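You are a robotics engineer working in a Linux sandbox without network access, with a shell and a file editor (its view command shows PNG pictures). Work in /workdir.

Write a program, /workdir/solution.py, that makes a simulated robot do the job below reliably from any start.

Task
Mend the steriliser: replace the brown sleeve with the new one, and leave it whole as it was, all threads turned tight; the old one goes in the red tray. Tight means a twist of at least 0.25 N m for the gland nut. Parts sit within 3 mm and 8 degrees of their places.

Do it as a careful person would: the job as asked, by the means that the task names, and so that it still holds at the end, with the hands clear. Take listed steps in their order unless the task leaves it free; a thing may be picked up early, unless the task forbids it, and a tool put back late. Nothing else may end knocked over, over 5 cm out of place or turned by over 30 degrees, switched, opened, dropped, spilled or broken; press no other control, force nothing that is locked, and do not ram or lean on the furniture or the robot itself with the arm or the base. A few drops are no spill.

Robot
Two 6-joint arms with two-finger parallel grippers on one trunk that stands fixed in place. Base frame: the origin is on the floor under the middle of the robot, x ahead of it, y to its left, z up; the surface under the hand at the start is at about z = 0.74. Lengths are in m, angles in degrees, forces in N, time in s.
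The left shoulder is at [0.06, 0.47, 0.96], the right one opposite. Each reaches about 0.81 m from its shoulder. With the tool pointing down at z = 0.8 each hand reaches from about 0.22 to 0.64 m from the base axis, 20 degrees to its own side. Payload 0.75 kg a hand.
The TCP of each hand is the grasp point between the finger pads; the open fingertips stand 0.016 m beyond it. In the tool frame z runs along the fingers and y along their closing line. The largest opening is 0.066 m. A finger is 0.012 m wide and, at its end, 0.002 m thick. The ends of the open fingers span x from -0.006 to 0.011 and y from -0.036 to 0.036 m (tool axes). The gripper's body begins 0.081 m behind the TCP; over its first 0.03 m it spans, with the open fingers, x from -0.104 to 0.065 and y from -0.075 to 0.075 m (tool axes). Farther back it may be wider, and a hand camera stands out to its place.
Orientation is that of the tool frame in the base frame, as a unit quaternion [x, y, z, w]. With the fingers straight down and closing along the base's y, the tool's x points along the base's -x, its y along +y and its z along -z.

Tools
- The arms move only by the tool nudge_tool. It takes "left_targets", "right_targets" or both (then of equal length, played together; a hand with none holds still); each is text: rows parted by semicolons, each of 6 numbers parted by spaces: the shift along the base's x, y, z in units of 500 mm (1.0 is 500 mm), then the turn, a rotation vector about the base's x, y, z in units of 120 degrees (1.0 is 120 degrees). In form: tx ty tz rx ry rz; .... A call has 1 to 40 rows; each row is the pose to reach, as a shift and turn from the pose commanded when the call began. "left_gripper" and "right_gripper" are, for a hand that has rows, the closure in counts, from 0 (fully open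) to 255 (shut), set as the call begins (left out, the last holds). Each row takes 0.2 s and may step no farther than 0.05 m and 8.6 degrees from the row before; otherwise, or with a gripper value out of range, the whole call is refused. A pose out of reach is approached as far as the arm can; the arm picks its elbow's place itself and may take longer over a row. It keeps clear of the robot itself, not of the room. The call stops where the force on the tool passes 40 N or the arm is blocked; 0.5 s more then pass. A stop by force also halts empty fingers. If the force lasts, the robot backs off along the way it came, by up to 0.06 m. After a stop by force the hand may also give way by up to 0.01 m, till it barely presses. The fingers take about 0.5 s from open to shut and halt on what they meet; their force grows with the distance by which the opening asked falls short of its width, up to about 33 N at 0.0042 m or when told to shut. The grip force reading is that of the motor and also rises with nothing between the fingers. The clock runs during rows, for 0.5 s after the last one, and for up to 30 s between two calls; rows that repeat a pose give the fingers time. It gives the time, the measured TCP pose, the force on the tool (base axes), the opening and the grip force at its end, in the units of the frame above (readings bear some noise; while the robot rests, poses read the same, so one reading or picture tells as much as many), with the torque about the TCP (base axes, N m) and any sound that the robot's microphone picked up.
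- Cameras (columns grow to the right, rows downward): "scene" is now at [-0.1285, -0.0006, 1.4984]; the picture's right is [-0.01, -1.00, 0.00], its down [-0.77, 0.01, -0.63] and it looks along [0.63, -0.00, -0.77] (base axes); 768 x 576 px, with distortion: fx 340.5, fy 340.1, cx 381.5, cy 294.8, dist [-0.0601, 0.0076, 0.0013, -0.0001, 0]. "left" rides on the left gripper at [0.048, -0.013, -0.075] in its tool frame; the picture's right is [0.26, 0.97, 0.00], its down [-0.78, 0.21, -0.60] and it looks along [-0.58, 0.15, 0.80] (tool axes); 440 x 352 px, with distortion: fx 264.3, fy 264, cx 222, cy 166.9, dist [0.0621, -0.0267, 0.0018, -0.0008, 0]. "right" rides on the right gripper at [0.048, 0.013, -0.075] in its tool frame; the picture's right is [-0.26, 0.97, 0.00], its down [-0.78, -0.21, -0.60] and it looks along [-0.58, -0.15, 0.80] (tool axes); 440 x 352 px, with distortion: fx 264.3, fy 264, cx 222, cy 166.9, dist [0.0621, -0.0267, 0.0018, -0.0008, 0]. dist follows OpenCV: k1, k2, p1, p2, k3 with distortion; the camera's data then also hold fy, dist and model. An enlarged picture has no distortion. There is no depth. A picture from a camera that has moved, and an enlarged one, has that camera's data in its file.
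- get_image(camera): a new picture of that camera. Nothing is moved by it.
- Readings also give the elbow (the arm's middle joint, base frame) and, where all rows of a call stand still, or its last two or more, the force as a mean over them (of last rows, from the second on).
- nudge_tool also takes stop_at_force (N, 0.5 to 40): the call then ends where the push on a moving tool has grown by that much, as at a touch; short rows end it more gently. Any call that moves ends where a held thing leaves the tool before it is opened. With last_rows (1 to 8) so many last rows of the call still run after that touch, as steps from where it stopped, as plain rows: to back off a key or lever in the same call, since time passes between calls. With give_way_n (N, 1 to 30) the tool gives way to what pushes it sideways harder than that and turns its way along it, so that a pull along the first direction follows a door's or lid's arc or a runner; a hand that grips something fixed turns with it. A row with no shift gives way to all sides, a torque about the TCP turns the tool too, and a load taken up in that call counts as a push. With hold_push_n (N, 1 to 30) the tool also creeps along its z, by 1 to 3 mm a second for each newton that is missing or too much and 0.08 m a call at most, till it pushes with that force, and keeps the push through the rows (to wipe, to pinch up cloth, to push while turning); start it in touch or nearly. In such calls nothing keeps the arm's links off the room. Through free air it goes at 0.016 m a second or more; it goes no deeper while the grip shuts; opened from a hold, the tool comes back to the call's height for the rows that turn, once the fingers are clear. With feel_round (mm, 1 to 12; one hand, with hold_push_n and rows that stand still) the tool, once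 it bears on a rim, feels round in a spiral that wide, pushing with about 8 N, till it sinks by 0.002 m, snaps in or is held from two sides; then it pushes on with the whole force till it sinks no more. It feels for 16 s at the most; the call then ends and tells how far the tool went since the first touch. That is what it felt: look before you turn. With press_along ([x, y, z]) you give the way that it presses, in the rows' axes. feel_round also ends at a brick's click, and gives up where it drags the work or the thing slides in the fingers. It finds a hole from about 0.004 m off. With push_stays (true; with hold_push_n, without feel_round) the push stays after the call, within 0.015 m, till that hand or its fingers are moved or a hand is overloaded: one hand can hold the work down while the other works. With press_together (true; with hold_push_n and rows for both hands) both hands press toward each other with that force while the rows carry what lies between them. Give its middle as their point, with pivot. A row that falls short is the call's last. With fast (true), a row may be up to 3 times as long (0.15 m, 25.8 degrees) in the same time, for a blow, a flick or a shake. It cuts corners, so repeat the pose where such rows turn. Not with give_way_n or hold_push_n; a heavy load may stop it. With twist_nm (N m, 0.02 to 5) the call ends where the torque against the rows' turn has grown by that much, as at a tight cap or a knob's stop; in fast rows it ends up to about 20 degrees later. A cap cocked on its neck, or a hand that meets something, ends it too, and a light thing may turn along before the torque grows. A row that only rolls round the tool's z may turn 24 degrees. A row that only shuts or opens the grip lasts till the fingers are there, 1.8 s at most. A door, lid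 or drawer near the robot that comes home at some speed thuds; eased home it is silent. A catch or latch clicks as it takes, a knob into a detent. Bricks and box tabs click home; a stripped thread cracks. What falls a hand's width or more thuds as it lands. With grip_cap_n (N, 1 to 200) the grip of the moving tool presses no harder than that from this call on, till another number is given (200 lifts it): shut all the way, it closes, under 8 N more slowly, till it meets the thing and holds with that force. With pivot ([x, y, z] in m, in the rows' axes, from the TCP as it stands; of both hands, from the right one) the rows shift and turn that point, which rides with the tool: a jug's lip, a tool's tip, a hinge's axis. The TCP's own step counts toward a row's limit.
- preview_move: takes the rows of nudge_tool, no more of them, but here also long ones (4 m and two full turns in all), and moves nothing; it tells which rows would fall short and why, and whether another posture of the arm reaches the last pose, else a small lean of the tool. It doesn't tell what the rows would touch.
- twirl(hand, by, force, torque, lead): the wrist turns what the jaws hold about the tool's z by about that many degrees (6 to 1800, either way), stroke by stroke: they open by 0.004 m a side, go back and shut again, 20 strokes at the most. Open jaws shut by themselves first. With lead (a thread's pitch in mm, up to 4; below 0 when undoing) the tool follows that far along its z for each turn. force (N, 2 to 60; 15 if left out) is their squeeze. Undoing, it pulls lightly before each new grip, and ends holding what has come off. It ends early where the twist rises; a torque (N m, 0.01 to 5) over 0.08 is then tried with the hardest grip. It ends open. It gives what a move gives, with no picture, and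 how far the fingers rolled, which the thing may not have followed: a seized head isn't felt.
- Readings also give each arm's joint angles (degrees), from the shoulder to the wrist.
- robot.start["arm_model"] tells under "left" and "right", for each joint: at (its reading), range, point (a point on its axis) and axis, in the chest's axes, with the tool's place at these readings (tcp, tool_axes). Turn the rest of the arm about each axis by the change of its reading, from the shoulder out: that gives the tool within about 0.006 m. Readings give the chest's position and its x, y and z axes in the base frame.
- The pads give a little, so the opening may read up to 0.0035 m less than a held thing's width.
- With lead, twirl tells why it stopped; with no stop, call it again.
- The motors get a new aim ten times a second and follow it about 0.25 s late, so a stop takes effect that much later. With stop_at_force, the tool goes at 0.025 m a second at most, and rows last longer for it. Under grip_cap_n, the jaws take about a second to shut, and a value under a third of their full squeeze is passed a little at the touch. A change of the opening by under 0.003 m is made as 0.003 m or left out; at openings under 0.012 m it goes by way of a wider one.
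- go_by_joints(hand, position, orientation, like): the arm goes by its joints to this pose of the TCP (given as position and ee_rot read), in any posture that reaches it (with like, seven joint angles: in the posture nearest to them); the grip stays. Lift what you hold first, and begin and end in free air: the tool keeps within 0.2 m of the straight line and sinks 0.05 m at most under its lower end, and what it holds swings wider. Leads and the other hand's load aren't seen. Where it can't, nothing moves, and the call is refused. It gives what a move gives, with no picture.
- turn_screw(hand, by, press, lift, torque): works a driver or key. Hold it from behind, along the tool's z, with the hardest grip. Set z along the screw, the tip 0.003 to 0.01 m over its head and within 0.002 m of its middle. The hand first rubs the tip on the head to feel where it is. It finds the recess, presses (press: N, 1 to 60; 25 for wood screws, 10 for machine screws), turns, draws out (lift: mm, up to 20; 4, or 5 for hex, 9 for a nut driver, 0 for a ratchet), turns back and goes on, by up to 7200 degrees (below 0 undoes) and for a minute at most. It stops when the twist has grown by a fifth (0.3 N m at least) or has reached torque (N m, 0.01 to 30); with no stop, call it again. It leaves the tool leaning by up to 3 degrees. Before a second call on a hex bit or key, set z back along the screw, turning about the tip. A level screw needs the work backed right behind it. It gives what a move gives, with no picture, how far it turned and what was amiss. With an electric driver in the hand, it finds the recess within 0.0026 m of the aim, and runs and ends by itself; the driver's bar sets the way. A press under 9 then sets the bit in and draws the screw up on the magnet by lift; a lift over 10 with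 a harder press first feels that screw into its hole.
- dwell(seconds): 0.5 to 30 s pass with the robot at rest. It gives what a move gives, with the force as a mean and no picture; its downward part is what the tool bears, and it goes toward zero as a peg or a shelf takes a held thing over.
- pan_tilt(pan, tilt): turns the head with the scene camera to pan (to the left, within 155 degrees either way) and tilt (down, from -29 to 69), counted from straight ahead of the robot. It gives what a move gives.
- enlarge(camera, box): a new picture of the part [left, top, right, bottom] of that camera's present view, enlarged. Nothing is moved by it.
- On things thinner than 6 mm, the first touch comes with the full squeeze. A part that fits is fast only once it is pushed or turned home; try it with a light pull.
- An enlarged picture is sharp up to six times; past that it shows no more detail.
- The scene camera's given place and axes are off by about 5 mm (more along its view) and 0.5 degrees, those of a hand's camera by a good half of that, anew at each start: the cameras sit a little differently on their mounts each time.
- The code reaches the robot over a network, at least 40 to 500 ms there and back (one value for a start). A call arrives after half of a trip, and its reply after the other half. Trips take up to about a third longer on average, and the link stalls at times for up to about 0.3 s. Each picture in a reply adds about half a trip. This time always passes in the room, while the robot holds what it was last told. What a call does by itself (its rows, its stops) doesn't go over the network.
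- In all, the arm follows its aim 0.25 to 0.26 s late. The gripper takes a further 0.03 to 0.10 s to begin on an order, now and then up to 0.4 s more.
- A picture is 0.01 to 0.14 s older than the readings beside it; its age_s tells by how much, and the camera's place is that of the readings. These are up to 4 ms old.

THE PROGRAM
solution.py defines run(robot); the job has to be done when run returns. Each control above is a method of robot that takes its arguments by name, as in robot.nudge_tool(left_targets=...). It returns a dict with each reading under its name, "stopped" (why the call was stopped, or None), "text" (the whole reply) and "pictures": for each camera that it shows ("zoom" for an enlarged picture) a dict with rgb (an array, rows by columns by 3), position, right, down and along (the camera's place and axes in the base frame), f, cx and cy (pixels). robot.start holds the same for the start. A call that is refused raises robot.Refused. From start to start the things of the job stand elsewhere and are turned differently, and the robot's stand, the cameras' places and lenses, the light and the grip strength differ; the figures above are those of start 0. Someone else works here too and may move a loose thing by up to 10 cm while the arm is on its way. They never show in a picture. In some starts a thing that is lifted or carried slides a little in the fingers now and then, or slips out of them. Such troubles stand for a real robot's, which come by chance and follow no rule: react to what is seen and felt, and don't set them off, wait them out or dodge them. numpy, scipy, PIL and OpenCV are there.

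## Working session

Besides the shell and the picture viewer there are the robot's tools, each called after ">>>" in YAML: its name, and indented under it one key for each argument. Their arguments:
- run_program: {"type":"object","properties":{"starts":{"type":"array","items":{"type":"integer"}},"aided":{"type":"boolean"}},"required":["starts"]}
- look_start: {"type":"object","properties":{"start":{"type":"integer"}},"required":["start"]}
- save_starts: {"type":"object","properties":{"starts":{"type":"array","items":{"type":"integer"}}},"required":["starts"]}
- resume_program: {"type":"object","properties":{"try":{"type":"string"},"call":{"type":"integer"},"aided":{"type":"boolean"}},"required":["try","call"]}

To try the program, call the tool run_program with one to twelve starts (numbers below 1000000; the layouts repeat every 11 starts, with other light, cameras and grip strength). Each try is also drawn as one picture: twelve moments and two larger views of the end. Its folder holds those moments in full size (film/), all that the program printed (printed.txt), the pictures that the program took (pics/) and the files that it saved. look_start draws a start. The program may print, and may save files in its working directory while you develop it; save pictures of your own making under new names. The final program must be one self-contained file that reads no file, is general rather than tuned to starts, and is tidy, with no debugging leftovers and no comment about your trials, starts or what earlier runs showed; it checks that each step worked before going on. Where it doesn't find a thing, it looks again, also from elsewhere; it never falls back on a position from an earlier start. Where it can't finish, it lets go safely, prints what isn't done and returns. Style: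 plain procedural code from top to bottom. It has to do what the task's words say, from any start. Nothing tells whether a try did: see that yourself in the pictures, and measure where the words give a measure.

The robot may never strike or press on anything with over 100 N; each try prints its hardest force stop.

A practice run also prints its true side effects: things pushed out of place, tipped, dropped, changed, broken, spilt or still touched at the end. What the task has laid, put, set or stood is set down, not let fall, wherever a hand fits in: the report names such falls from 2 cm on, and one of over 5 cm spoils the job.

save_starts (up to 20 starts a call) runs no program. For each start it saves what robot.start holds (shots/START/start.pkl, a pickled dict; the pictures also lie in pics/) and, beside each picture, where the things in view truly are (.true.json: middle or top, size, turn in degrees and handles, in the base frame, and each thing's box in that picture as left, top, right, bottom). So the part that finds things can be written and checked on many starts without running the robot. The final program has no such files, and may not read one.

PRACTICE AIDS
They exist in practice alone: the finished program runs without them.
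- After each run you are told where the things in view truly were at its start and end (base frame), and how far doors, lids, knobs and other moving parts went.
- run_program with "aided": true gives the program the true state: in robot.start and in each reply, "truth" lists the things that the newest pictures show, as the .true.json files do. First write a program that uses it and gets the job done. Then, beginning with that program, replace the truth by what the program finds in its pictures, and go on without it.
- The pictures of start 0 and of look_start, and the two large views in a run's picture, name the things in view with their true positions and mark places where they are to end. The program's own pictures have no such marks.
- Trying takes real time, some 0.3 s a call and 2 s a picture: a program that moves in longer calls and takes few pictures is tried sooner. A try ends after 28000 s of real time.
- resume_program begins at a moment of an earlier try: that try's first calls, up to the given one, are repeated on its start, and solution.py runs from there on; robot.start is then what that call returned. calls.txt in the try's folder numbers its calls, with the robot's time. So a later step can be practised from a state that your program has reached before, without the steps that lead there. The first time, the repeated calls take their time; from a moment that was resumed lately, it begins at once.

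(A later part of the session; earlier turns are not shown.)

>>> run_program:
  starts: [77,78,79,80,81,82,83,84,85,86,87]
  aided: false

```text
start 77: the program ran to its end; ended at 926 s after 478 calls; force stops 0; side effects: none; picture: runs/039_start77/film.png
truly, at the start (base frame, m): new sleeve middle [0.421, 0.11, 0.823], turned -56.0 degrees; gland nut middle [0.436, -0.04, 0.9], turned -90.0 degrees; lamp cover middle [0.436, -0.04, 0.921], turned -90.0 degrees; scrap top [0.406, -0.235, 0.754], turned -90.0 degrees; red tray middle [0.406, -0.235, 0.765], turned -90.0 degrees; lamp chamber middle [0.436, -0.04, 0.822], turned -90.0 degrees; beige work board middle [0.391, -0.04, 0.775], turned -90.0 degrees; blue water sample middle [0.396, -0.395, 0.754], turned -178.0 degrees; brown sample box left front ear middle [0.309, -0.482, 0.741], turned to -0.0 degrees (shut 90.0, open 0.0)
truly, at the end (base frame, m): new sleeve middle [0.436, -0.042, 0.842], turned -114.0 degrees; gland nut middle [0.436, -0.042, 0.9], turned -88.0 degrees; lamp cover middle [0.436, -0.042, 0.921], turned -89.0 degrees; brown sleeve middle [0.408, -0.233, 0.768], turned 98.0 degrees; scrap top [0.406, -0.235, 0.754], turned -90.0 degrees; brown sample box left front ear middle [0.309, -0.482, 0.741], turned to -0.0 degrees (shut 90.0, open 0.0); blue water sample middle [0.396, -0.395, 0.754], turned -178.0 degrees; brown sample box left side middle [0.399, -0.482, 0.741], turned to 0.0 degrees (shut 90.0, open 0.0); brown sample box inner wall middle [0.262, -0.585, 0.741], turned to 0.0 degrees (shut 90.0, open 0.0); brown sample box wall top middle [0.286, -0.585, 0.741], turned to -0.0 degrees (shut 90.0, open 0.0); brown sample box front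 wall middle [0.311, -0.585, 0.741], turned to -0.0 degrees (shut 90.0, open 0.0); brown sample box middle [0.399, -0.585, 0.741], turned -90.0 degrees; red tray middle [0.406, -0.235, 0.765], turned -90.0 degrees; brown sample box left back ear middle [0.487, -0.482, 0.741], turned to 0.0 degrees (shut 90.0, open 0.0)
truly, parts that move: brown sample box left front ear turns from 90 (shut) to 0 (open) degrees: -0 at the start, -0 to -0 on the way, -0 at the end; brown sample box left side turns from 90 (shut) to 0 (open) degrees: 0 at the start, 0 to 0 on the way, 0 at the end; brown sample box inner wall turns from 90 (shut) to 0 (open) degrees: 0 at the start, 0 to 0 on the way, 0 at the end; brown sample box wall top turns from 90 (shut) to 0 (open) degrees: -0 at the start, -0 to -0 on the way, -0 at the end; brown sample box front wall turns from 90 (shut) to 0 (open) degrees: -0 at the start, -0 to -0 on the way, -0 at the end; brown sample box left back ear turns from 90 (shut) to 0 (open) degrees: 0 at the start, 0 to 0 on the way, 0 at the end; brown sample box right front ear turns from 90 (shut) to 0 (open) degrees: -0 at the start, -0 to -0 on the way, -0 at the end; brown sample box back wall turns from 90 (shut) to 0 (open) degrees: -0 at the start, -0 to -0 on the way, -0 at the end
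The steriliser is mended.

start 78: the program ran to its end; ended at 806 s after 457 calls; force stops 0; side effects: none; picture: runs/039_start78/film.png
truly, at the start (base frame, m): new sleeve middle [0.548, 0.157, 0.794], turned 67.0 degrees; gland nut middle [0.386, 0.11, 0.9], turned -90.0 degrees; lamp cover middle [0.386, 0.11, 0.921], turned -90.0 degrees; scrap top [0.356, -0.085, 0.754], turned -90.0 degrees; lamp chamber middle [0.386, 0.11, 0.822], turned -90.0 degrees; red tray middle [0.356, -0.085, 0.765], turned -90.0 degrees; beige work board middle [0.341, 0.11, 0.775], turned -90.0 degrees; blue water sample middle [0.346, -0.245, 0.754], turned -178.0 degrees; steriliser leaflet middle [0.664, 0.082, 0.873], turned -82.0 degrees; brown sample box left front ear middle [0.259, -0.332, 0.741], turned to -0.0 degrees (shut 90.0, open 0.0); brown sample box left side middle [0.349, -0.332, 0.741], turned to 0.0 degrees (shut 90.0, open 0.0)
truly, at the end (base frame, m): new sleeve middle [0.386, 0.111, 0.842], turned 114.0 degrees; gland nut middle [0.386, 0.111, 0.9], turned -42.0 degrees; lamp cover middle [0.386, 0.111, 0.921], turned -103.0 degrees; brown sleeve middle [0.359, -0.079, 0.768], turned 107.0 degrees; scrap top [0.356, -0.085, 0.754], turned -90.0 degrees; brown sample box front wall middle [0.261, -0.435, 0.741], turned to -0.0 degrees (shut 90.0, open 0.0); brown sample box wall top middle [0.236, -0.435, 0.741], turned to -0.0 degrees (shut 90.0, open 0.0); brown sample box inner wall middle [0.212, -0.435, 0.741], turned to 0.0 degrees (shut 90.0, open 0.0); brown sample box right front ear middle [0.259, -0.538, 0.741], turned to -0.0 degrees (shut 90.0, open 0.0); brown sample box middle [0.349, -0.435, 0.741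], turned -90.0 degrees; brown sample box left front ear middle [0.259, -0.332, 0.741], turned to -0.0 degrees (shut 90.0, open 0.0); brown sample box right side middle [0.349, -0.538, 0.741], turned to 0.0 degrees (shut 90.0, open 0.0); brown sample box left side middle [0.349, -0.332, 0.741], turned to 0.0 degrees (shut 90.0, open 0.0); red water sample middle [0.286, -0.635, 0.754], turned 174.0 degrees; brown sample box back wall middle [0.438, -0.435, 0.741], turned to -0.0 degrees (shut 90.0, open 0.0); brown sample box right back ear middle [0.437, -0.538, 0.741], turned to 0.0 degrees (shut 90.0, open 0.0)
truly, parts that move: brown sample box left front ear turns from 90 (shut) to 0 (open) degrees: -0 at the start, -0 to -0 on the way, -0 at the end; brown sample box left side turns from 90 (shut) to 0 (open) degrees: 0 at the start, 0 to 0 on the way, 0 at the end; brown sample box front wall turns from 90 (shut) to 0 (open) degrees: -0 at the start, -0 to -0 on the way, -0 at the end; brown sample box wall top turns from 90 (shut) to 0 (open) degrees: -0 at the start, -0 to -0 on the way, -0 at the end; brown sample box inner wall turns from 90 (shut) to 0 (open) degrees: 0 at the start, 0 to 0 on the way, 0 at the end; brown sample box right front ear turns from 90 (shut) to 0 (open) degrees: -0 at the start, -0 to -0 on the way, -0 at the end; brown sample box right side turns from 90 (shut) to 0 (open) degrees: 0 at the start, 0 to 0 on the way, 0 at the end; brown sample box back wall turns from 90 (shut) to 0 (open) degrees: -0 at the start, -0 to -0 on the way, -0 at the end
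The steriliser is mended.

start 79: the program ran to its end; ended at 849 s after 457 calls; force stops 0; side effects: none; picture: runs/039_start79/film.png
truly, at the start (base frame, m): new sleeve middle [0.538, 0.267, 0.823], turned 131.0 degrees; gland nut middle [0.436, 0.16, 0.9], turned -90.0 degrees; lamp cover middle [0.436, 0.16, 0.921], turned -90.0 degrees; scrap top [0.406, -0.035, 0.754], turned -90.0 degrees; lamp chamber middle [0.436, 0.16, 0.822], turned -90.0 degrees; red tray middle [0.406, -0.035, 0.765], turned -90.0 degrees; beige work board middle [0.391, 0.16, 0.775], turned -90.0 degrees; blue water sample middle [0.396, -0.195, 0.754], turned -178.0 degrees; brown sample box left front ear middle [0.309, -0.282, 0.741], turned to -0.0 degrees (shut 90.0, open 0.0); brown sample box left side middle [0.399, -0.282, 0.741], turned to 0.0 degrees (shut 90.0, open 0.0); steriliser leaflet middle [0.706, 0.232, 0.873], turned -88.0 degrees
truly, at the end (base frame, m): new sleeve middle [0.434, 0.158, 0.842], turned 143.0 degrees; gland nut middle [0.434, 0.158, 0.9], turned -172.0 degrees; lamp cover middle [0.434, 0.158, 0.921], turned -103.0 degrees; brown sleeve middle [0.406, -0.034, 0.768], turned 82.0 degrees; scrap top [0.406, -0.035, 0.754], turned -90.0 degrees; brown sample box inner wall middle [0.262, -0.385, 0.741], turned to 0.0 degrees (shut 90.0, open 0.0); brown sample box wall top middle [0.286, -0.385, 0.741], turned to -0.0 degrees (shut 90.0, open 0.0); brown sample box right front ear middle [0.309, -0.488, 0.741], turned to -0.0 degrees (shut 90.0, open 0.0); brown sample box front wall middle [0.311, -0.385, 0.741], turned to -0.0 degrees (shut 90.0, open 0.0); red water sample middle [0.336, -0.585, 0.754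], turned 174.0 degrees; brown sample box right side middle [0.399, -0.488, 0.741], turned to 0.0 degrees (shut 90.0, open 0.0); brown sample box middle [0.399, -0.385, 0.741], turned -90.0 degrees; brown sample box left front ear middle [0.309, -0.282, 0.741], turned to -0.0 degrees (shut 90.0, open 0.0); brown sample box left side middle [0.399, -0.282, 0.741], turned to 0.0 degrees (shut 90.0, open 0.0); brown sample box right back ear middle [0.487, -0.488, 0.741], turned to 0.0 degrees (shut 90.0, open 0.0); brown sample box back wall middle [0.488, -0.385, 0.741], turned to -0.0 degrees (shut 90.0, open 0.0)
truly, parts that move: brown sample box left front ear turns from 90 (shut) to 0 (open) degrees: -0 at the start, -0 to -0 on the way, -0 at the end; brown sample box left side turns from 90 (shut) to 0 (open) degrees: 0 at the start, 0 to 0 on the way, 0 at the end; brown sample box inner wall turns from 90 (shut) to 0 (open) degrees: 0 at the start, 0 to 0 on the way, 0 at the end; brown sample box wall top turns from 90 (shut) to 0 (open) degrees: -0 at the start, -0 to -0 on the way, -0 at the end; brown sample box right front ear turns from 90 (shut) to 0 (open) degrees: -0 at the start, -0 to -0 on the way, -0 at the end; brown sample box front wall turns from 90 (shut) to 0 (open) degrees: -0 at the start, -0 to -0 on the way, -0 at the end; brown sample box right side turns from 90 (shut) to 0 (open) degrees: 0 at the start, 0 to 0 on the way, 0 at the end; brown sample box back wall turns from 90 (shut) to 0 (open) degrees: -0 at the start, -0 to -0 on the way, -0 at the end
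The steriliser is mended.

start 80: the program ran to its end; ended at 917 s after 472 calls; force stops 0; side effects: none; picture: runs/039_start80/film.png
truly, at the start (base frame, m): new sleeve middle [0.406, 0.173, 0.823], turned 124.0 degrees; gland nut middle [0.436, 0.06, 0.9], turned -90.0 degrees; lamp cover middle [0.436, 0.06, 0.921], turned -90.0 degrees; scrap top [0.406, -0.135, 0.754], turned -90.0 degrees; red tray middle [0.406, -0.135, 0.765], turned -90.0 degrees; lamp chamber middle [0.436, 0.06, 0.822], turned -90.0 degrees; beige work board middle [0.391, 0.06, 0.775], turned -90.0 degrees; blue water sample middle [0.396, -0.295, 0.754], turned -178.0 degrees; brown sample box left front ear middle [0.309, -0.382, 0.741], turned to -0.0 degrees (shut 90.0, open 0.0)
truly, at the end (base frame, m): new sleeve middle [0.437, 0.066, 0.842], turned 97.0 degrees; gland nut middle [0.436, 0.065, 0.9], turned -130.0 degrees; lamp cover middle [0.436, 0.065, 0.921], turned -101.0 degrees; brown sleeve middle [0.405, -0.139, 0.768], turned 90.0 degrees; scrap top [0.406, -0.135, 0.754], turned -90.0 degrees; brown sample box inner wall middle [0.262, -0.485, 0.741], turned to 0.0 degrees (shut 90.0, open 0.0); brown sample box wall top middle [0.286, -0.485, 0.741], turned to -0.0 degrees (shut 90.0, open 0.0); brown sample box front wall middle [0.311, -0.485, 0.741], turned to -0.0 degrees (shut 90.0, open 0.0); brown sample box left front ear middle [0.309, -0.382, 0.741], turned to -0.0 degrees (shut 90.0, open 0.0); brown sample box middle [0.399, -0.485, 0.741], turned -90.0 degrees; brown sample box right front ear middle [0.309, -0.588, 0.741], turned to -0.0 degrees (shut 90.0, open 0.0); brown sample box left side middle [0.399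, -0.382, 0.741], turned to 0.0 degrees (shut 90.0, open 0.0); blue water sample middle [0.396, -0.295, 0.754], turned -178.0 degrees; brown sample box right side middle [0.399, -0.588, 0.741], turned to 0.0 degrees (shut 90.0, open 0.0); red water sample middle [0.336, -0.685, 0.754], turned 174.0 degrees; brown sample box back wall middle [0.488, -0.485, 0.741], turned to -0.0 degrees (shut 90.0, open 0.0)
truly, parts that move: brown sample box left front ear turns from 90 (shut) to 0 (open) degrees: -0 at the start, -0 to -0 on the way, -0 at the end; brown sample box inner wall turns from 90 (shut) to 0 (open) degrees: 0 at the start, 0 to 0 on the way, 0 at the end; brown sample box wall top turns from 90 (shut) to 0 (open) degrees: -0 at the start, -0 to -0 on the way, -0 at the end; brown sample box front wall turns from 90 (shut) to 0 (open) degrees: -0 at the start, -0 to -0 on the way, -0 at the end; brown sample box left side turns from 90 (shut) to 0 (open) degrees: 0 at the start, 0 to 0 on the way, 0 at the end; brown sample box right front ear turns from 90 (shut) to 0 (open) degrees: -0 at the start, -0 to -0 on the way, -0 at the end; brown sample box right side turns from 90 (shut) to 0 (open) degrees: 0 at the start, 0 to 0 on the way, 0 at the end; brown sample box back wall turns from 90 (shut) to 0 (open) degrees: -0 at the start, -0 to -0 on the way, -0 at the end
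The steriliser is mended.

start 81: the program ran to its end; ended at 909 s after 456 calls; force stops 0; side effects: none; picture: runs/039_start81/film.png
truly, at the start (base frame, m): new sleeve middle [0.412, 0.214, 0.823], turned -66.0 degrees; gland nut middle [0.436, 0.06, 0.9], turned -90.0 degrees; lamp cover middle [0.436, 0.06, 0.921], turned -90.0 degrees; scrap top [0.406, -0.135, 0.754], turned -90.0 degrees; red tray middle [0.406, -0.135, 0.765], turned -90.0 degrees; lamp chamber middle [0.436, 0.06, 0.822], turned -90.0 degrees; beige work board middle [0.391, 0.06, 0.775], turned -90.0 degrees; blue water sample middle [0.397, -0.295, 0.754], turned -178.0 degrees; brown sample box left front ear middle [0.309, -0.382, 0.741], turned to -0.0 degrees (shut 90.0, open 0.0); brown sample box left side middle [0.399, -0.382, 0.741], turned to 0.0 degrees (shut 90.0, open 0.0)
truly, at the end (base frame, m): new sleeve middle [0.438, 0.057, 0.842], turned -117.0 degrees; gland nut middle [0.438, 0.057, 0.9], turned -122.0 degrees; lamp cover middle [0.438, 0.057, 0.921], turned -91.0 degrees; brown sleeve middle [0.407, -0.131, 0.768], turned 82.0 degrees; scrap top [0.406, -0.135, 0.754], turned -90.0 degrees; brown sample box wall top middle [0.286, -0.485, 0.741], turned to -0.0 degrees (shut 90.0, open 0.0); brown sample box inner wall middle [0.262, -0.485, 0.741], turned to 0.0 degrees (shut 90.0, open 0.0); brown sample box front wall middle [0.311, -0.485, 0.741], turned to -0.0 degrees (shut 90.0, open 0.0); brown sample box left front ear middle [0.309, -0.382, 0.741], turned to -0.0 degrees (shut 90.0, open 0.0); brown sample box middle [0.399, -0.485, 0.741], turned -90.0 degrees; brown sample box left side middle [0.399, -0.382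, 0.741], turned to 0.0 degrees (shut 90.0, open 0.0); brown sample box right front ear middle [0.309, -0.588, 0.741], turned to -0.0 degrees (shut 90.0, open 0.0); blue water sample middle [0.397, -0.295, 0.754], turned -178.0 degrees; brown sample box right side middle [0.4, -0.588, 0.741], turned to 0.0 degrees (shut 90.0, open 0.0); brown sample box back wall middle [0.488, -0.485, 0.741], turned to -0.0 degrees (shut 90.0, open 0.0); brown sample box left back ear middle [0.487, -0.382, 0.741], turned to 0.0 degrees (shut 90.0, open 0.0)
truly, parts that move: brown sample box left front ear turns from 90 (shut) to 0 (open) degrees: -0 at the start, -0 to -0 on the way, -0 at the end; brown sample box left side turns from 90 (shut) to 0 (open) degrees: 0 at the start, 0 to 0 on the way, 0 at the end; brown sample box inner wall turns from 90 (shut) to 0 (open) degrees: 0 at the start, 0 to 0 on the way, 0 at the end; brown sample box wall top turns from 90 (shut) to 0 (open) degrees: -0 at the start, -0 to -0 on the way, -0 at the end; brown sample box front wall turns from 90 (shut) to 0 (open) degrees: -0 at the start, -0 to -0 on the way, -0 at the end; brown sample box right front ear turns from 90 (shut) to 0 (open) degrees: -0 at the start, -0 to -0 on the way, -0 at the end; brown sample box right side turns from 90 (shut) to 0 (open) degrees: 0 at the start, 0 to 0 on the way, 0 at the end; brown sample box back wall turns from 90 (shut) to 0 (open) degrees: -0 at the start, -0 to -0 on the way, -0 at the end
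The steriliser is mended.

start 82: the program ran to its end; ended at 996 s after 515 calls; force stops 0; side effects: none; picture: runs/039_start82/film.png
truly, at the start (base frame, m): new sleeve middle [0.384, 0.185, 0.823], turned 47.0 degrees; gland nut middle [0.386, 0.01, 0.9], turned -90.0 degrees; lamp cover middle [0.386, 0.01, 0.921], turned -90.0 degrees; scrap top [0.356, -0.185, 0.754], turned -90.0 degrees; lamp chamber middle [0.386, 0.01, 0.822], turned -90.0 degrees; beige work board middle [0.341, 0.01, 0.775], turned -90.0 degrees; red tray middle [0.356, -0.185, 0.765], turned -90.0 degrees; blue water sample middle [0.347, -0.345, 0.754], turned -178.0 degrees; steriliser leaflet middle [0.641, 0.011, 0.873], turned -82.0 degrees
truly, at the end (base frame, m): new sleeve middle [0.387, 0.012, 0.842], turned 67.0 degrees; gland nut middle [0.387, 0.012, 0.9], turned -104.0 degrees; lamp cover middle [0.387, 0.012, 0.921], turned -91.0 degrees; brown sleeve middle [0.356, -0.182, 0.768], turned 98.0 degrees; scrap top [0.356, -0.185, 0.754], turned -90.0 degrees; brown sample box left front ear middle [0.259, -0.432, 0.741], turned to -0.0 degrees (shut 90.0, open 0.0); blue water sample middle [0.347, -0.345, 0.754], turned -178.0 degrees; brown sample box left side middle [0.349, -0.432, 0.741], turned to 0.0 degrees (shut 90.0, open 0.0); brown sample box front wall middle [0.261, -0.535, 0.741], turned to -0.0 degrees (shut 90.0, open 0.0); brown sample box wall top middle [0.236, -0.535, 0.741], turned to -0.0 degrees (shut 90.0, open 0.0); brown sample box inner wall middle [0.212, -0.535, 0.741], turned to 0.0 degrees (shut 90.0, open 0.0); brown sample box middle [0.35, -0.535, 0.741], turned -90.0 degrees; brown sample box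 left back ear middle [0.437, -0.432, 0.741], turned to 0.0 degrees (shut 90.0, open 0.0); brown sample box back wall middle [0.438, -0.535, 0.741], turned to -0.0 degrees (shut 90.0, open 0.0); brown sample box right front ear middle [0.259, -0.638, 0.741], turned to -0.0 degrees (shut 90.0, open 0.0); brown sample box right side middle [0.35, -0.638, 0.741], turned to 0.0 degrees (shut 90.0, open 0.0)
truly, parts that move: brown sample box left front ear turns from 90 (shut) to 0 (open) degrees: -0 at the start, -0 to -0 on the way, -0 at the end; brown sample box left side turns from 90 (shut) to 0 (open) degrees: 0 at the start, 0 to 0 on the way, 0 at the end; brown sample box front wall turns from 90 (shut) to 0 (open) degrees: -0 at the start, -0 to -0 on the way, -0 at the end; brown sample box wall top turns from 90 (shut) to 0 (open) degrees: -0 at the start, -0 to -0 on the way, -0 at the end; brown sample box inner wall turns from 90 (shut) to 0 (open) degrees: 0 at the start, 0 to 0 on the way, 0 at the end; brown sample box left back ear turns from 90 (shut) to 0 (open) degrees: 0 at the start, 0 to 0 on the way, 0 at the end; brown sample box back wall turns from 90 (shut) to 0 (open) degrees: -0 at the start, -0 to -0 on the way, -0 at the end; brown sample box right front ear turns from 90 (shut) to 0 (open) degrees: -0 at the start, -0 to -0 on the way, -0 at the end
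Trying again: the nut is not where it was
The steriliser is mended.

start 83: the program ran to its end; ended at 834 s after 451 calls; force stops 0; side effects: none; picture: runs/039_start83/film.png
truly, at the start (base frame, m): new sleeve middle [0.528, 0.211, 0.823], turned -168.0 degrees; gland nut middle [0.486, 0.11, 0.9], turned -90.0 degrees; lamp cover middle [0.486, 0.11, 0.921], turned -90.0 degrees; scrap top [0.456, -0.085, 0.754], turned -90.0 degrees; lamp chamber middle [0.486, 0.11, 0.822], turned -90.0 degrees; red tray middle [0.456, -0.085, 0.765], turned -90.0 degrees; beige work board middle [0.441, 0.11, 0.775], turned -90.0 degrees; blue water sample middle [0.446, -0.245, 0.754], turned -178.0 degrees; brown sample box left front ear middle [0.359, -0.332, 0.741], turned to -0.0 degrees (shut 90.0, open 0.0); brown sample box left side middle [0.449, -0.332, 0.741], turned to 0.0 degrees (shut 90.0, open 0.0)
truly, at the end (base frame, m): new sleeve middle [0.49, 0.108, 0.842], turned 173.0 degrees; gland nut middle [0.49, 0.108, 0.9], turned -90.0 degrees; lamp cover middle [0.49, 0.108, 0.921], turned -93.0 degrees; brown sleeve middle [0.456, -0.08, 0.768], turned 85.0 degrees; scrap top [0.456, -0.085, 0.754], turned -90.0 degrees; brown sample box inner wall middle [0.312, -0.435, 0.741], turned to 0.0 degrees (shut 90.0, open 0.0); brown sample box wall top middle [0.336, -0.435, 0.741], turned to -0.0 degrees (shut 90.0, open 0.0); brown sample box front wall middle [0.361, -0.435, 0.741], turned to -0.0 degrees (shut 90.0, open 0.0); brown sample box left front ear middle [0.359, -0.332, 0.741], turned to -0.0 degrees (shut 90.0, open 0.0); brown sample box right front ear middle [0.359, -0.538, 0.741], turned to -0.0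 degrees (shut 90.0, open 0.0); brown sample box middle [0.449, -0.435, 0.741], turned -90.0 degrees; brown sample box left side middle [0.449, -0.332, 0.741], turned to 0.0 degrees (shut 90.0, open 0.0); brown sample box right side middle [0.449, -0.538, 0.741], turned to 0.0 degrees (shut 90.0, open 0.0); red water sample middle [0.386, -0.635, 0.754], turned 174.0 degrees; blue water sample middle [0.446, -0.245, 0.754], turned -178.0 degrees
truly, parts that move: brown sample box left front ear turns from 90 (shut) to 0 (open) degrees: -0 at the start, -0 to -0 on the way, -0 at the end; brown sample box left side turns from 90 (shut) to 0 (open) degrees: 0 at the start, 0 to 0 on the way, 0 at the end; brown sample box inner wall turns from 90 (shut) to 0 (open) degrees: 0 at the start, 0 to 0 on the way, 0 at the end; brown sample box wall top turns from 90 (shut) to 0 (open) degrees: -0 at the start, -0 to -0 on the way, -0 at the end; brown sample box front wall turns from 90 (shut) to 0 (open) degrees: -0 at the start, -0 to -0 on the way, -0 at the end; brown sample box right front ear turns from 90 (shut) to 0 (open) degrees: -0 at the start, -0 to -0 on the way, -0 at the end; brown sample box right side turns from 90 (shut) to 0 (open) degrees: 0 at the start, 0 to 0 on the way, 0 at the end; brown sample box back wall turns from 90 (shut) to 0 (open) degrees: -0 at the start, -0 to -0 on the way, -0 at the end
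The steriliser is mended.

start 84: the program ran to its end; ended at 1013 s after 504 calls; force stops 0; side effects: none; picture: runs/039_start84/film.png
truly, at the start (base frame, m): new sleeve middle [0.536, 0.099, 0.823], turned -94.0 degrees; gland nut middle [0.436, 0.11, 0.9], turned -90.0 degrees; lamp cover middle [0.436, 0.11, 0.921], turned -90.0 degrees; scrap top [0.406, -0.085, 0.754], turned -90.0 degrees; red tray middle [0.406, -0.085, 0.765], turned -90.0 degrees; lamp chamber middle [0.436, 0.11, 0.822], turned -90.0 degrees; beige work board middle [0.391, 0.11, 0.775], turned -90.0 degrees; blue water sample middle [0.397, -0.245, 0.754], turned -178.0 degrees; steriliser leaflet middle [0.684, 0.183, 0.873], turned -89.0 degrees; brown sample box left front ear middle [0.309, -0.332, 0.741], turned to -0.0 degrees (shut 90.0, open 0.0); brown sample box left side middle [0.399, -0.332, 0.741], turned to 0.0 degrees (shut 90.0, open 0.0)
truly, at the end (base frame, m): gland nut middle [0.434, 0.111, 0.9], turned 61.0 degrees; lamp cover middle [0.434, 0.111, 0.921], turned -157.0 degrees; brown sleeve middle [0.404, -0.084, 0.768], turned 82.0 degrees; scrap top [0.406, -0.085, 0.754], turned -90.0 degrees; brown sample box inner wall middle [0.262, -0.435, 0.741], turned to 0.0 degrees (shut 90.0, open 0.0); brown sample box wall top middle [0.286, -0.435, 0.741], turned to -0.0 degrees (shut 90.0, open 0.0); brown sample box front wall middle [0.311, -0.435, 0.741], turned to -0.0 degrees (shut 90.0, open 0.0); brown sample box right front ear middle [0.309, -0.538, 0.741], turned to -0.0 degrees (shut 90.0, open 0.0); brown sample box left front ear middle [0.309, -0.332, 0.741], turned to -0.0 degrees (shut 90.0, open 0.0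); brown sample box middle [0.399, -0.435, 0.741], turned -90.0 degrees; brown sample box right side middle [0.4, -0.538, 0.741], turned to 0.0 degrees (shut 90.0, open 0.0); brown sample box left side middle [0.399, -0.332, 0.741], turned to 0.0 degrees (shut 90.0, open 0.0); red water sample middle [0.337, -0.635, 0.754], turned 174.0 degrees; blue water sample middle [0.397, -0.245, 0.754], turned -178.0 degrees; brown sample box back wall middle [0.488, -0.435, 0.741], turned to -0.0 degrees (shut 90.0, open 0.0); brown sample box right back ear middle [0.487, -0.538, 0.741], turned to 0.0 degrees (shut 90.0, open 0.0)
truly, parts that move: brown sample box left front ear turns from 90 (shut) to 0 (open) degrees: -0 at the start, -0 to -0 on the way, -0 at the end; brown sample box left side turns from 90 (shut) to 0 (open) degrees: 0 at the start, 0 to 0 on the way, 0 at the end; brown sample box inner wall turns from 90 (shut) to 0 (open) degrees: 0 at the start, 0 to 0 on the way, 0 at the end; brown sample box wall top turns from 90 (shut) to 0 (open) degrees: -0 at the start, -0 to -0 on the way, -0 at the end; brown sample box front wall turns from 90 (shut) to 0 (open) degrees: -0 at the start, -0 to -0 on the way, -0 at the end; brown sample box right front ear turns from 90 (shut) to 0 (open) degrees: -0 at the start, -0 to -0 on the way, -0 at the end; brown sample box right side turns from 90 (shut) to 0 (open) degrees: 0 at the start, 0 to 0 on the way, 0 at the end; brown sample box back wall turns from 90 (shut) to 0 (open) degrees: -0 at the start, -0 to -0 on the way, -0 at the end
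Trying again: the cover is not where it was
The steriliser is mended.

start 85: the program ran to its end; ended at 850 s after 511 calls; force stops 0; side effects: none; picture: runs/039_start85/film.png
truly, at the start (base frame, m): new sleeve middle [0.453, 0.202, 0.823], turned -141.0 degrees; gland nut middle [0.436, -0.04, 0.9], turned -90.0 degrees; lamp cover middle [0.436, -0.04, 0.921], turned -90.0 degrees; scrap top [0.406, -0.235, 0.754], turned -90.0 degrees; lamp chamber middle [0.436, -0.04, 0.822], turned -90.0 degrees; beige work board middle [0.391, -0.04, 0.775], turned -90.0 degrees; red tray middle [0.406, -0.235, 0.765], turned -90.0 degrees
truly, at the end (base frame, m): new sleeve middle [0.436, -0.038, 0.842], turned -144.0 degrees; gland nut middle [0.436, -0.038, 0.9], turned -106.0 degrees; lamp cover middle [0.436, -0.038, 0.921], turned -76.0 degrees; brown sleeve middle [0.404, -0.238, 0.768], turned -98.0 degrees; scrap top [0.406, -0.235, 0.754], turned -90.0 degrees; brown sample box left front ear middle [0.309, -0.482, 0.741], turned to -0.0 degrees (shut 90.0, open 0.0); blue water sample middle [0.396, -0.395, 0.754], turned -178.0 degrees; brown sample box left side middle [0.399, -0.482, 0.741], turned to 0.0 degrees (shut 90.0, open 0.0); brown sample box inner wall middle [0.262, -0.585, 0.741], turned to 0.0 degrees (shut 90.0, open 0.0); brown sample box wall top middle [0.286, -0.585, 0.741], turned to -0.0 degrees (shut 90.0, open 0.0); brown sample box front wall middle [0.311, -0.585, 0.741], turned to -0.0 degrees (shut 90.0, open 0.0); brown sample box middle [0.399, -0.585, 0.741], turned -90.0 degrees; red tray middle [0.406, -0.235, 0.765], turned -90.0 degrees; brown sample box left back ear middle [0.487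, -0.482, 0.741], turned to 0.0 degrees (shut 90.0, open 0.0); brown sample box right front ear middle [0.309, -0.688, 0.741], turned to -0.0 degrees (shut 90.0, open 0.0)
truly, parts that move: brown sample box left front ear turns from 90 (shut) to 0 (open) degrees: -0 at the start, -0 to -0 on the way, -0 at the end; brown sample box left side turns from 90 (shut) to 0 (open) degrees: 0 at the start, 0 to 0 on the way, 0 at the end; brown sample box inner wall turns from 90 (shut) to 0 (open) degrees: 0 at the start, 0 to 0 on the way, 0 at the end; brown sample box wall top turns from 90 (shut) to 0 (open) degrees: -0 at the start, -0 to -0 on the way, -0 at the end; brown sample box front wall turns from 90 (shut) to 0 (open) degrees: -0 at the start, -0 to -0 on the way, -0 at the end; brown sample box left back ear turns from 90 (shut) to 0 (open) degrees: 0 at the start, 0 to 0 on the way, 0 at the end; brown sample box right front ear turns from 90 (shut) to 0 (open) degrees: -0 at the start, -0 to -0 on the way, -0 at the end; brown sample box back wall turns from 90 (shut) to 0 (open) degrees: -0 at the start, -0 to -0 on the way, -0 at the end
The steriliser is mended.

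start 86: the program ran to its end; ended at 814 s after 476 calls; force stops 0; side effects: none; picture: runs/039_start86/film.png
truly, at the start (base frame, m): new sleeve middle [0.3, -0.035, 0.823], turned -90.0 degrees; gland nut middle [0.386, 0.01, 0.9], turned -90.0 degrees; lamp cover middle [0.386, 0.01, 0.921], turned -90.0 degrees; scrap top [0.356, -0.185, 0.754], turned -90.0 degrees; lamp chamber middle [0.386, 0.01, 0.822], turned -90.0 degrees; red tray middle [0.356, -0.185, 0.765], turned -90.0 degrees; beige work board middle [0.341, 0.01, 0.775], turned -90.0 degrees; blue water sample middle [0.347, -0.345, 0.754], turned -178.0 degrees; steriliser leaflet middle [0.641, 0.082, 0.873], turned -100.0 degrees
truly, at the end (base frame, m): new sleeve middle [0.385, 0.012, 0.842], turned -98.0 degrees; gland nut middle [0.385, 0.012, 0.9], turned -41.0 degrees; lamp cover middle [0.385, 0.012, 0.921], turned 91.0 degrees; brown sleeve middle [0.358, -0.189, 0.768], turned -83.0 degrees; scrap top [0.356, -0.185, 0.754], turned -90.0 degrees; brown sample box left front ear middle [0.259, -0.432, 0.741], turned to -0.0 degrees (shut 90.0, open 0.0); brown sample box front wall middle [0.261, -0.535, 0.741], turned to -0.0 degrees (shut 90.0, open 0.0); brown sample box left side middle [0.349, -0.432, 0.741], turned to 0.0 degrees (shut 90.0, open 0.0); brown sample box wall top middle [0.236, -0.535, 0.741], turned to -0.0 degrees (shut 90.0, open 0.0); blue water sample middle [0.347, -0.345, 0.754], turned -178.0 degrees; brown sample box inner wall middle [0.212, -0.535, 0.741], turned to 0.0 degrees (shut 90.0, open 0.0); brown sample box middle [0.35, -0.535, 0.741], turned -90.0 degrees; brown sample box left back ear middle [0.437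, -0.432, 0.741], turned to 0.0 degrees (shut 90.0, open 0.0); brown sample box right front ear middle [0.259, -0.638, 0.741], turned to -0.0 degrees (shut 90.0, open 0.0); brown sample box back wall middle [0.438, -0.535, 0.741], turned to -0.0 degrees (shut 90.0, open 0.0); brown sample box right side middle [0.35, -0.638, 0.741], turned to 0.0 degrees (shut 90.0, open 0.0)
truly, parts that move: brown sample box left front ear turns from 90 (shut) to 0 (open) degrees: -0 at the start, -0 to -0 on the way, -0 at the end; brown sample box left side turns from 90 (shut) to 0 (open) degrees: 0 at the start, 0 to 0 on the way, 0 at the end; brown sample box front wall turns from 90 (shut) to 0 (open) degrees: -0 at the start, -0 to -0 on the way, -0 at the end; brown sample box wall top turns from 90 (shut) to 0 (open) degrees: -0 at the start, -0 to -0 on the way, -0 at the end; brown sample box inner wall turns from 90 (shut) to 0 (open) degrees: 0 at the start, 0 to 0 on the way, 0 at the end; brown sample box left back ear turns from 90 (shut) to 0 (open) degrees: 0 at the start, 0 to 0 on the way, 0 at the end; brown sample box back wall turns from 90 (shut) to 0 (open) degrees: -0 at the start, -0 to -0 on the way, -0 at the end; brown sample box right front ear turns from 90 (shut) to 0 (open) degrees: -0 at the start, -0 to -0 on the way, -0 at the end
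The steriliser is mended.

start 87: the program ran to its end; ended at 2185 s after 1092 calls; force stops 0; side effects: none; picture: runs/039_start87/film.png
truly, at the start (base frame, m): new sleeve middle [0.339, 0.062, 0.823], turned 97.0 degrees; gland nut middle [0.436, 0.06, 0.9], turned -90.0 degrees; lamp cover middle [0.436, 0.06, 0.921], turned -90.0 degrees; scrap top [0.406, -0.135, 0.754], turned -90.0 degrees; red tray middle [0.406, -0.135, 0.765], turned -90.0 degrees; lamp chamber middle [0.436, 0.06, 0.822], turned -90.0 degrees; beige work board middle [0.391, 0.06, 0.775], turned -90.0 degrees; blue water sample middle [0.397, -0.295, 0.754], turned -178.0 degrees; brown sample box left front ear middle [0.309, -0.382, 0.741], turned to -0.0 degrees (shut 90.0, open 0.0)
truly, at the end (base frame, m): new sleeve middle [0.433, 0.06, 0.842], turned 83.0 degrees; lamp tube middle [0.361, 0.235, 0.824], turned -51.0 degrees; gland nut middle [0.492, 0.355, 0.753], turned -27.0 degrees; lamp cover middle [0.306, 0.147, 0.766], turned -70.0 degrees; brown sleeve middle [0.404, -0.131, 0.768], turned 83.0 degrees; scrap top [0.406, -0.135, 0.754], turned -90.0 degrees; brown sample box inner wall middle [0.262, -0.485, 0.741], turned to 0.0 degrees (shut 90.0, open 0.0); brown sample box wall top middle [0.286, -0.485, 0.741], turned to -0.0 degrees (shut 90.0, open 0.0); brown sample box left front ear middle [0.309, -0.382, 0.741], turned to -0.0 degrees (shut 90.0, open 0.0); brown sample box front wall middle [0.311, -0.485, 0.741], turned to -0.0 degrees (shut 90.0, open 0.0); brown sample box left side middle [0.399, -0.382, 0.741], turned to 0.0 degrees (shut 90.0, open 0.0); brown sample box middle [0.399, -0.485, 0.741], turned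 -90.0 degrees; brown sample box right front ear middle [0.309, -0.588, 0.741], turned to -0.0 degrees (shut 90.0, open 0.0); blue water sample middle [0.397, -0.295, 0.754], turned -178.0 degrees; brown sample box right side middle [0.4, -0.588, 0.741], turned to 0.0 degrees (shut 90.0, open 0.0); brown sample box left back ear middle [0.487, -0.382, 0.741], turned to 0.0 degrees (shut 90.0, open 0.0)
truly, parts that move: brown sample box left front ear turns from 90 (shut) to 0 (open) degrees: -0 at the start, -0 to -0 on the way, -0 at the end; brown sample box inner wall turns from 90 (shut) to 0 (open) degrees: 0 at the start, 0 to 0 on the way, 0 at the end; brown sample box wall top turns from 90 (shut) to 0 (open) degrees: -0 at the start, -0 to -0 on the way, -0 at the end; brown sample box front wall turns from 90 (shut) to 0 (open) degrees: -0 at the start, -0 to -0 on the way, -0 at the end; brown sample box left side turns from 90 (shut) to 0 (open) degrees: 0 at the start, 0 to 0 on the way, 0 at the end; brown sample box right front ear turns from 90 (shut) to 0 (open) degrees: -0 at the start, -0 to -0 on the way, -0 at the end; brown sample box right side turns from 90 (shut) to 0 (open) degrees: 0 at the start, 0 to 0 on the way, 0 at the end; brown sample box back wall turns from 90 (shut) to 0 (open) degrees: -0 at the start, -0 to -0 on the way, -0 at the end
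Trying again: the nut is not where it was
Trying again: the nut was not found
Trying again: the nut was not found
Trying again: the nut was not found
Trying again: the nut was not found
Trying again: the nut was not found
Trying again: the nut was not found
Trying again: the nut was not found
Trying again: the nut was not found
Trying again: the nut was not found
Stopped: the nut did not get to its place
Not done: tighten the gland nut; put the lamp back; press the cover on; see that the brown sleeve still lies in the tray
```

View /workdir/runs/039_start87/film.png

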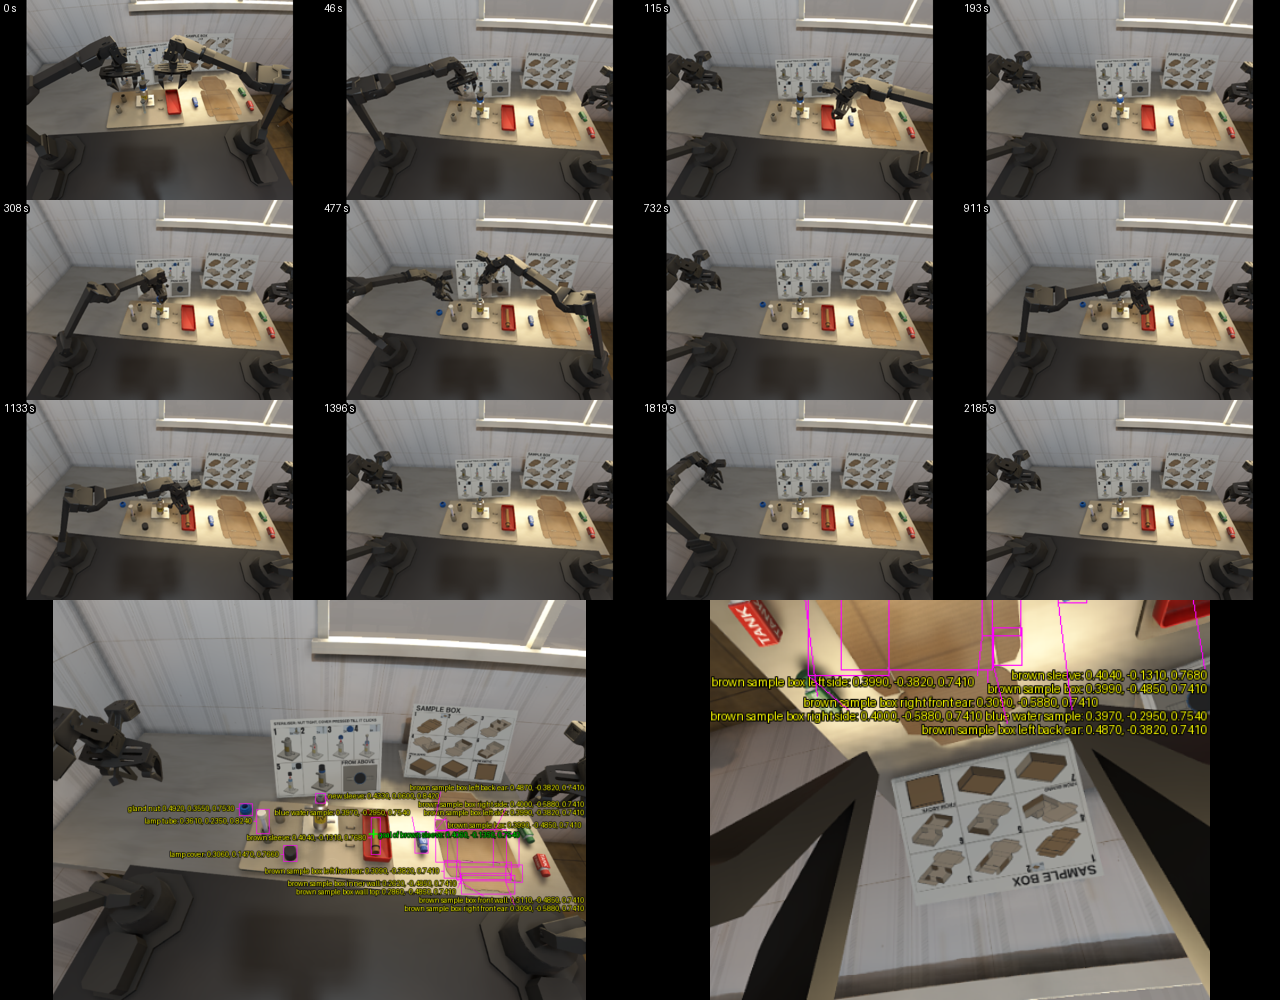

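View /workdir/runs/039_start84/film.png

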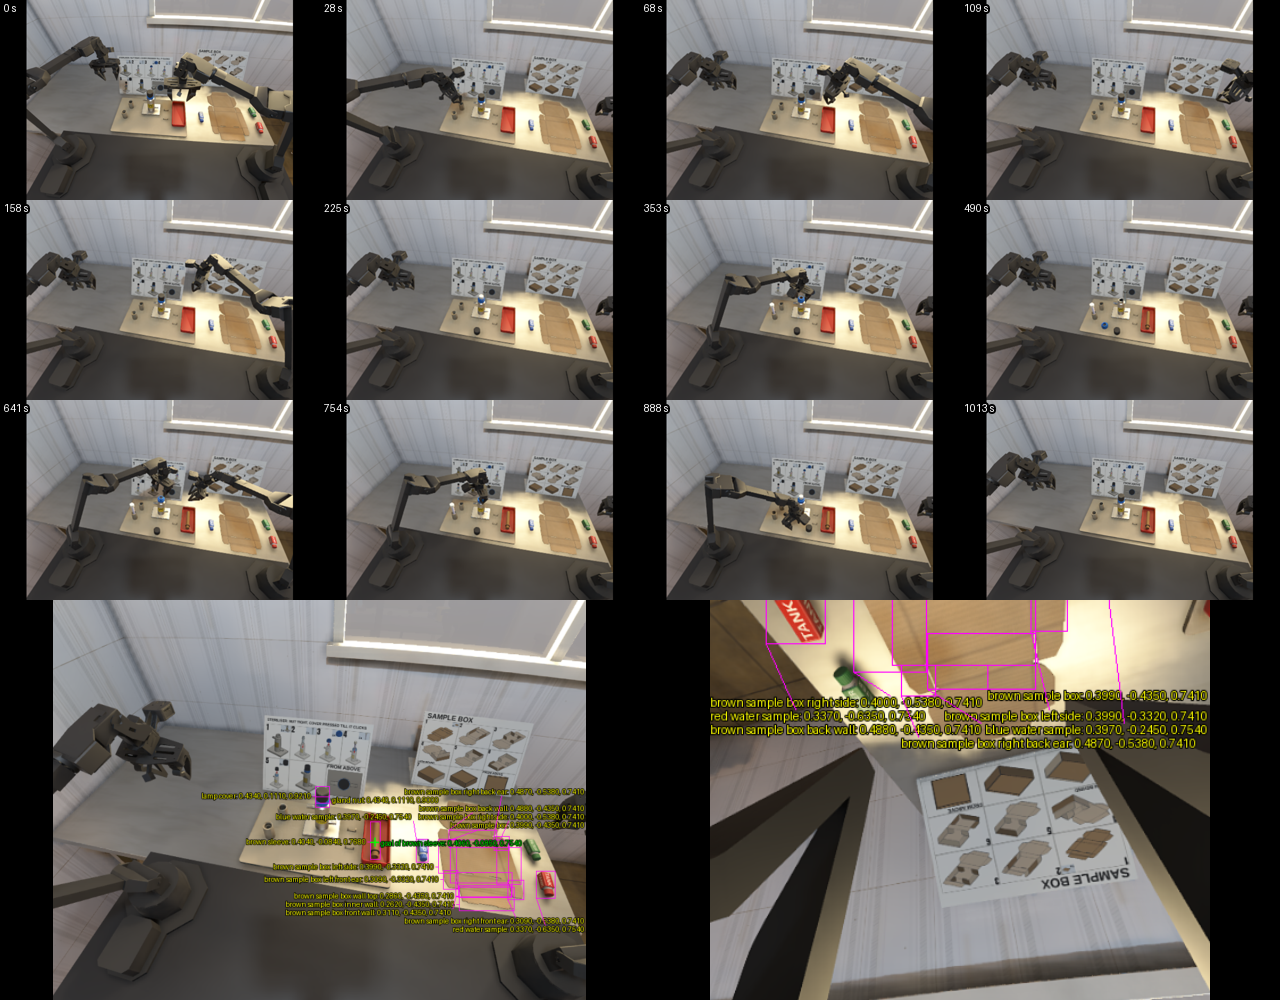

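```bash
cd /workdir; ls runs/039_start87; ls runs/039_start87/pics | wc -l; sed -n 285,375p runs/039_start87/calls.txt | cut -c1-130; cat src/dbg.py; cat vm.py; cat dev/lib.py; cat dev/m23.py
```

```text
calls.txt
film
film.png
pics
printed.txt
solution.py
1256
285 500.1 s nudge_tool
286 501.4 s nudge_tool
287 502.9 s nudge_tool
288 504.3 s nudge_tool
289 506.8 s nudge_tool
290 511.1 s nudge_tool
291 516.1 s nudge_tool
292 516.2 s enlarge
293 516.7 s enlarge
294 517.4 s enlarge
295 517.9 s enlarge
296 518.5 s enlarge
297 519.0 s enlarge
298 519.5 s enlarge
299 520.1 s enlarge
300 520.7 s enlarge
301 521.2 s enlarge
302 521.7 s enlarge
303 523.7 s nudge_tool
304 527.7 s nudge_tool
305 527.8 s enlarge
306 530.5 s nudge_tool
307 531.9 s nudge_tool
308 532.7 s go_by_joints
309 534.2 s nudge_tool
310 535.0 s go_by_joints
311 538.5 s nudge_tool
312 538.7 s enlarge
313 539.2 s enlarge
314 539.8 s enlarge
315 540.4 s enlarge
316 541.0 s enlarge
317 542.0 s enlarge
318 542.6 s enlarge
319 548.0 s nudge_tool
320 548.2 s get_image
321 549.7 s enlarge
322 550.5 s enlarge
323 556.3 s nudge_tool
324 556.4 s enlarge
325 561.9 s nudge_tool
326 562.1 s get_image
327 563.6 s enlarge
328 564.5 s enlarge
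329 570.4 s nudge_tool
330 570.6 s enlarge
331 576.5 s nudge_tool
332 576.7 s get_image
333 578.4 s enlarge
334 579.3 s enlarge
335 585.4 s nudge_tool
336 590.4 s nudge_tool
337 590.5 s get_image
338 591.7 s enlarge
339 592.4 s enlarge
340 597.8 s nudge_tool
341 602.8 s nudge_tool
342 602.9 s get_image
343 604.3 s enlarge
344 605.2 s enlarge
345 611.0 s nudge_tool
346 616.0 s nudge_tool
347 616.1 s enlarge
348 620.1 s nudge_tool
349 620.2 s get_image
350 621.5 s enlarge
351 621.9 s enlarge
352 622.5 s enlarge
353 623.0 s enlarge
354 623.2 s enlarge
355 627.5 s nudge_tool
356 627.7 s get_image
357 628.8 s enlarge
358 629.4 s enlarge
359 634.9 s nudge_tool
360 640.0 s nudge_tool
361 640.1 s get_image
362 641.4 s enlarge
363 642.2 s enlarge
364 648.1 s nudge_tool
365 653.1 s nudge_tool
366 653.2 s enlarge
367 658.9 s nudge_tool
368 663.8 s nudge_tool
369 664.0 s get_image
370 665.4 s enlarge
371 666.2 s enlarge
372 672.0 s nudge_tool
373 677.2 s nudge_tool
374 677.4 s enlarge
375 683.1 s nudge_tool


# ---- development hooks
import pickle, base64, zlib
np.set_printoptions(suppress=True, precision=2, linewidth=200)
D = dict(n=0, calls=0, views=[], out=None, truth=None, fits=0)
def say(*a):
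    if D['out'] is None: D['out'] = open('out.txt', 'w')
    print(*[round(x, 4) if isinstance(x, float) else x for x in a], file=D['out'], flush=True)
def told(reply):
    D['calls'] += 1
    if reply.get('truth'): D['truth'] = reply['truth']
def acted(control, args, r):
    told(r)
    h = args.get('hand') or ('left' if 'left_targets' in args else 'right' if 'right_targets' in args else None)
    ex = [l[:330] for l in r['text'].split('\n') if l and not l.startswith(('left_', 'right_', 'chest', 'head pan', 'time:', 'left joints', 'right joints', 'truth'))]
    o = {k: v for k, v in args.items() if not k.endswith('_targets') and k not in ('hand', 'position', 'orientation', 'like')}
    if h: say('  #%d t%.0f %s %s' % (D['calls'], r['time'], control[:6], h[0]), o or '', 'p', (tool(h)[:3, 3] * 1000).round(1), 'F', r[h + '_ft_force'], 'Tz', r[h + '_torque'][2], 'o', r[h + '_opening'], r[h + '_grip_force'], *ex)
    else: say('  #%d t%.0f %s' % (D['calls'], r['time'], control), o, *ex)
def keep(view):
    view['id'] = D['calls']; view['truth'] = D['truth']
    pickle.dump({k: v for k, v in view.items() if k != 'smooth'}, open('v%03d.pkl' % view['id'], 'wb'))
def overlay(things, view, T, blockers, k=2):
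    im = cv2.resize(view['rgb'][..., ::-1], None, fx=k, fy=k, interpolation=cv2.INTER_CUBIC)
    for u in visible_edges(view, things, T, list(blockers))[1]:
        cv2.circle(im, tuple(np.round((u * k + (k - 1) / 2) * 8).astype(int)), 9, (0, 255, 0), -1, cv2.LINE_AA, 3)
    return im
def drawn(things, views, T, blockers, share):
    D['last'] = (things, views, T, blockers)
    if D.get('draw', True):
        for v in views:
            D['fits'] += 1
            cv2.imwrite('f%03d_%03d.jpg' % (v['id'], D['fits']), overlay(things, v, T, blockers), [1, 85])
def truth(*names):
    for t in D['truth'] or []:
        if t['name'] in names or not names and not any(w in t['name'] for w in ('box', 'sample', 'leaflet', 'board', 'scrap', 'tray')):
            say('      TRUE', t['name'], (np.array(t['centre']) - D.get('C', 0)) * 1000, t['size'], 'yaw', t['yaw'], 'tilt', t['tilt'], t['foot_top_z'])
def checkpoint(tag):
    st = {k: ({a: b for a, b in v.items() if a != 'smooth'} if isinstance(k, tuple) else v) for k, v in S.items() if k != 'robot'}; st['reading'] = {k: v for k, v in S['reading'].items() if k not in ('pictures', 'truth', 'arm_model')}
    pickle.dump((st, D['calls'], D.get('C', 0)), open('ck_%s.pkl' % tag, 'wb')); say('CHECKPOINT', tag, D['calls'])
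def restore(robot, blob):
    st, D['calls'], D['C'] = pickle.loads(zlib.decompress(base64.b64decode(blob)))
    S.clear(); S.update(st); S.update(robot=robot); take_reading(robot.start if 'left_position' in robot.start else st['reading'])
    for k in S:
        if isinstance(k, tuple) and k[0] == 'lens': S[k]['rgb'] = np.zeros(S[k]['rgb'], np.uint8)
def true_origin(robot):
    for t in robot.start.get('truth') or []:
        if t['name'] == 'lamp chamber': D['C'] = np.r_[t['centre'][:2], 0.75]
TN={'chamber':'lamp chamber','nut':'gland nut','lamp':'lamp tube','cover':'lamp cover','old sleeve':'brown sleeve','new sleeve':'new sleeve','tray':'red tray'}
def err(name,T):
    for t in D['truth'] or []:
        if t['name']==TN[name]:
            h={'chamber':.0725,'tray':.015}.get(name,SIZES[name][1]/2)
            return 'ERR %s tilt %.1f/%s'%(((carry(T,(0,0,h))-(np.array(t['centre'])-D.get('C',0)))*1000).round(1),tilt(T),t.get('tilt'))
    return ''
import sys,pickle,glob,cv2,numpy as np
from mont import mont
run=sorted(glob.glob(f'/workdir/runs/{sys.argv[1]}*'))[-1]; ims=[]
for i in sys.argv[4:]:
    v=pickle.load(open(f'{run}/v{int(i):03d}.pkl','rb')); im=(255*(v['rgb'][...,::-1]/255.)**.8).astype(np.uint8)
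    if v['camera']!='scene': im=im[::-1,::-1].copy()
    cv2.putText(im,i,(5,25),0,.8,(0,255,255),2); ims.append(im)
mont(ims,int(sys.argv[2]),int(sys.argv[3]))
import glob,sys
exec(''.join(open(f).read() for f in sorted(glob.glob('/workdir/src/p[0-9]*.py')))+open('/workdir/src/dbg.py').read())
sys.path.insert(0,'/workdir')
from mont import mont
D['out']=sys.stdout; D['draw']=False
def keep(view): view['id']=0
def rdir(run): return sorted(glob.glob(f'/workdir/runs/{run}*'))[-1]
def lv(run,i):
    v=pickle.load(open(f'{rdir(run)}/v{i:03d}.pkl','rb')); v['smooth']=cv2.GaussianBlur(16*np.sqrt(v['rgb'].astype(np.float32)+4),(0,0),0.9); v.setdefault('screens',v.get('hands')); return v
def lck(run,tag):
    st,c,D['C']=pickle.load(open(f'{rdir(run)}/ck_{tag}.pkl','rb')); S.clear(); S.update(st); S.setdefault('failed',[])
def lstart(s):
    st=pickle.load(open(f'/workdir/shots/{s}/start.pkl','rb')); S.clear(); S.update(reading=st,whole=True,head=np.eye(4),board=pose((0,0,-BOARD_HEIGHT))); read_arm_models(st); return st
run_=run; bring_=bring; get_ready_=get_ready
def bring(name,where):
    checkpoint('%s_%s_%d'%(name.replace(' ',''),where,D['calls'])); say('=====',name,where); bring_(name,where)
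def run(robot):
    true_origin(robot); D['draw']=False
    run_(robot); checkpoint('end')
```

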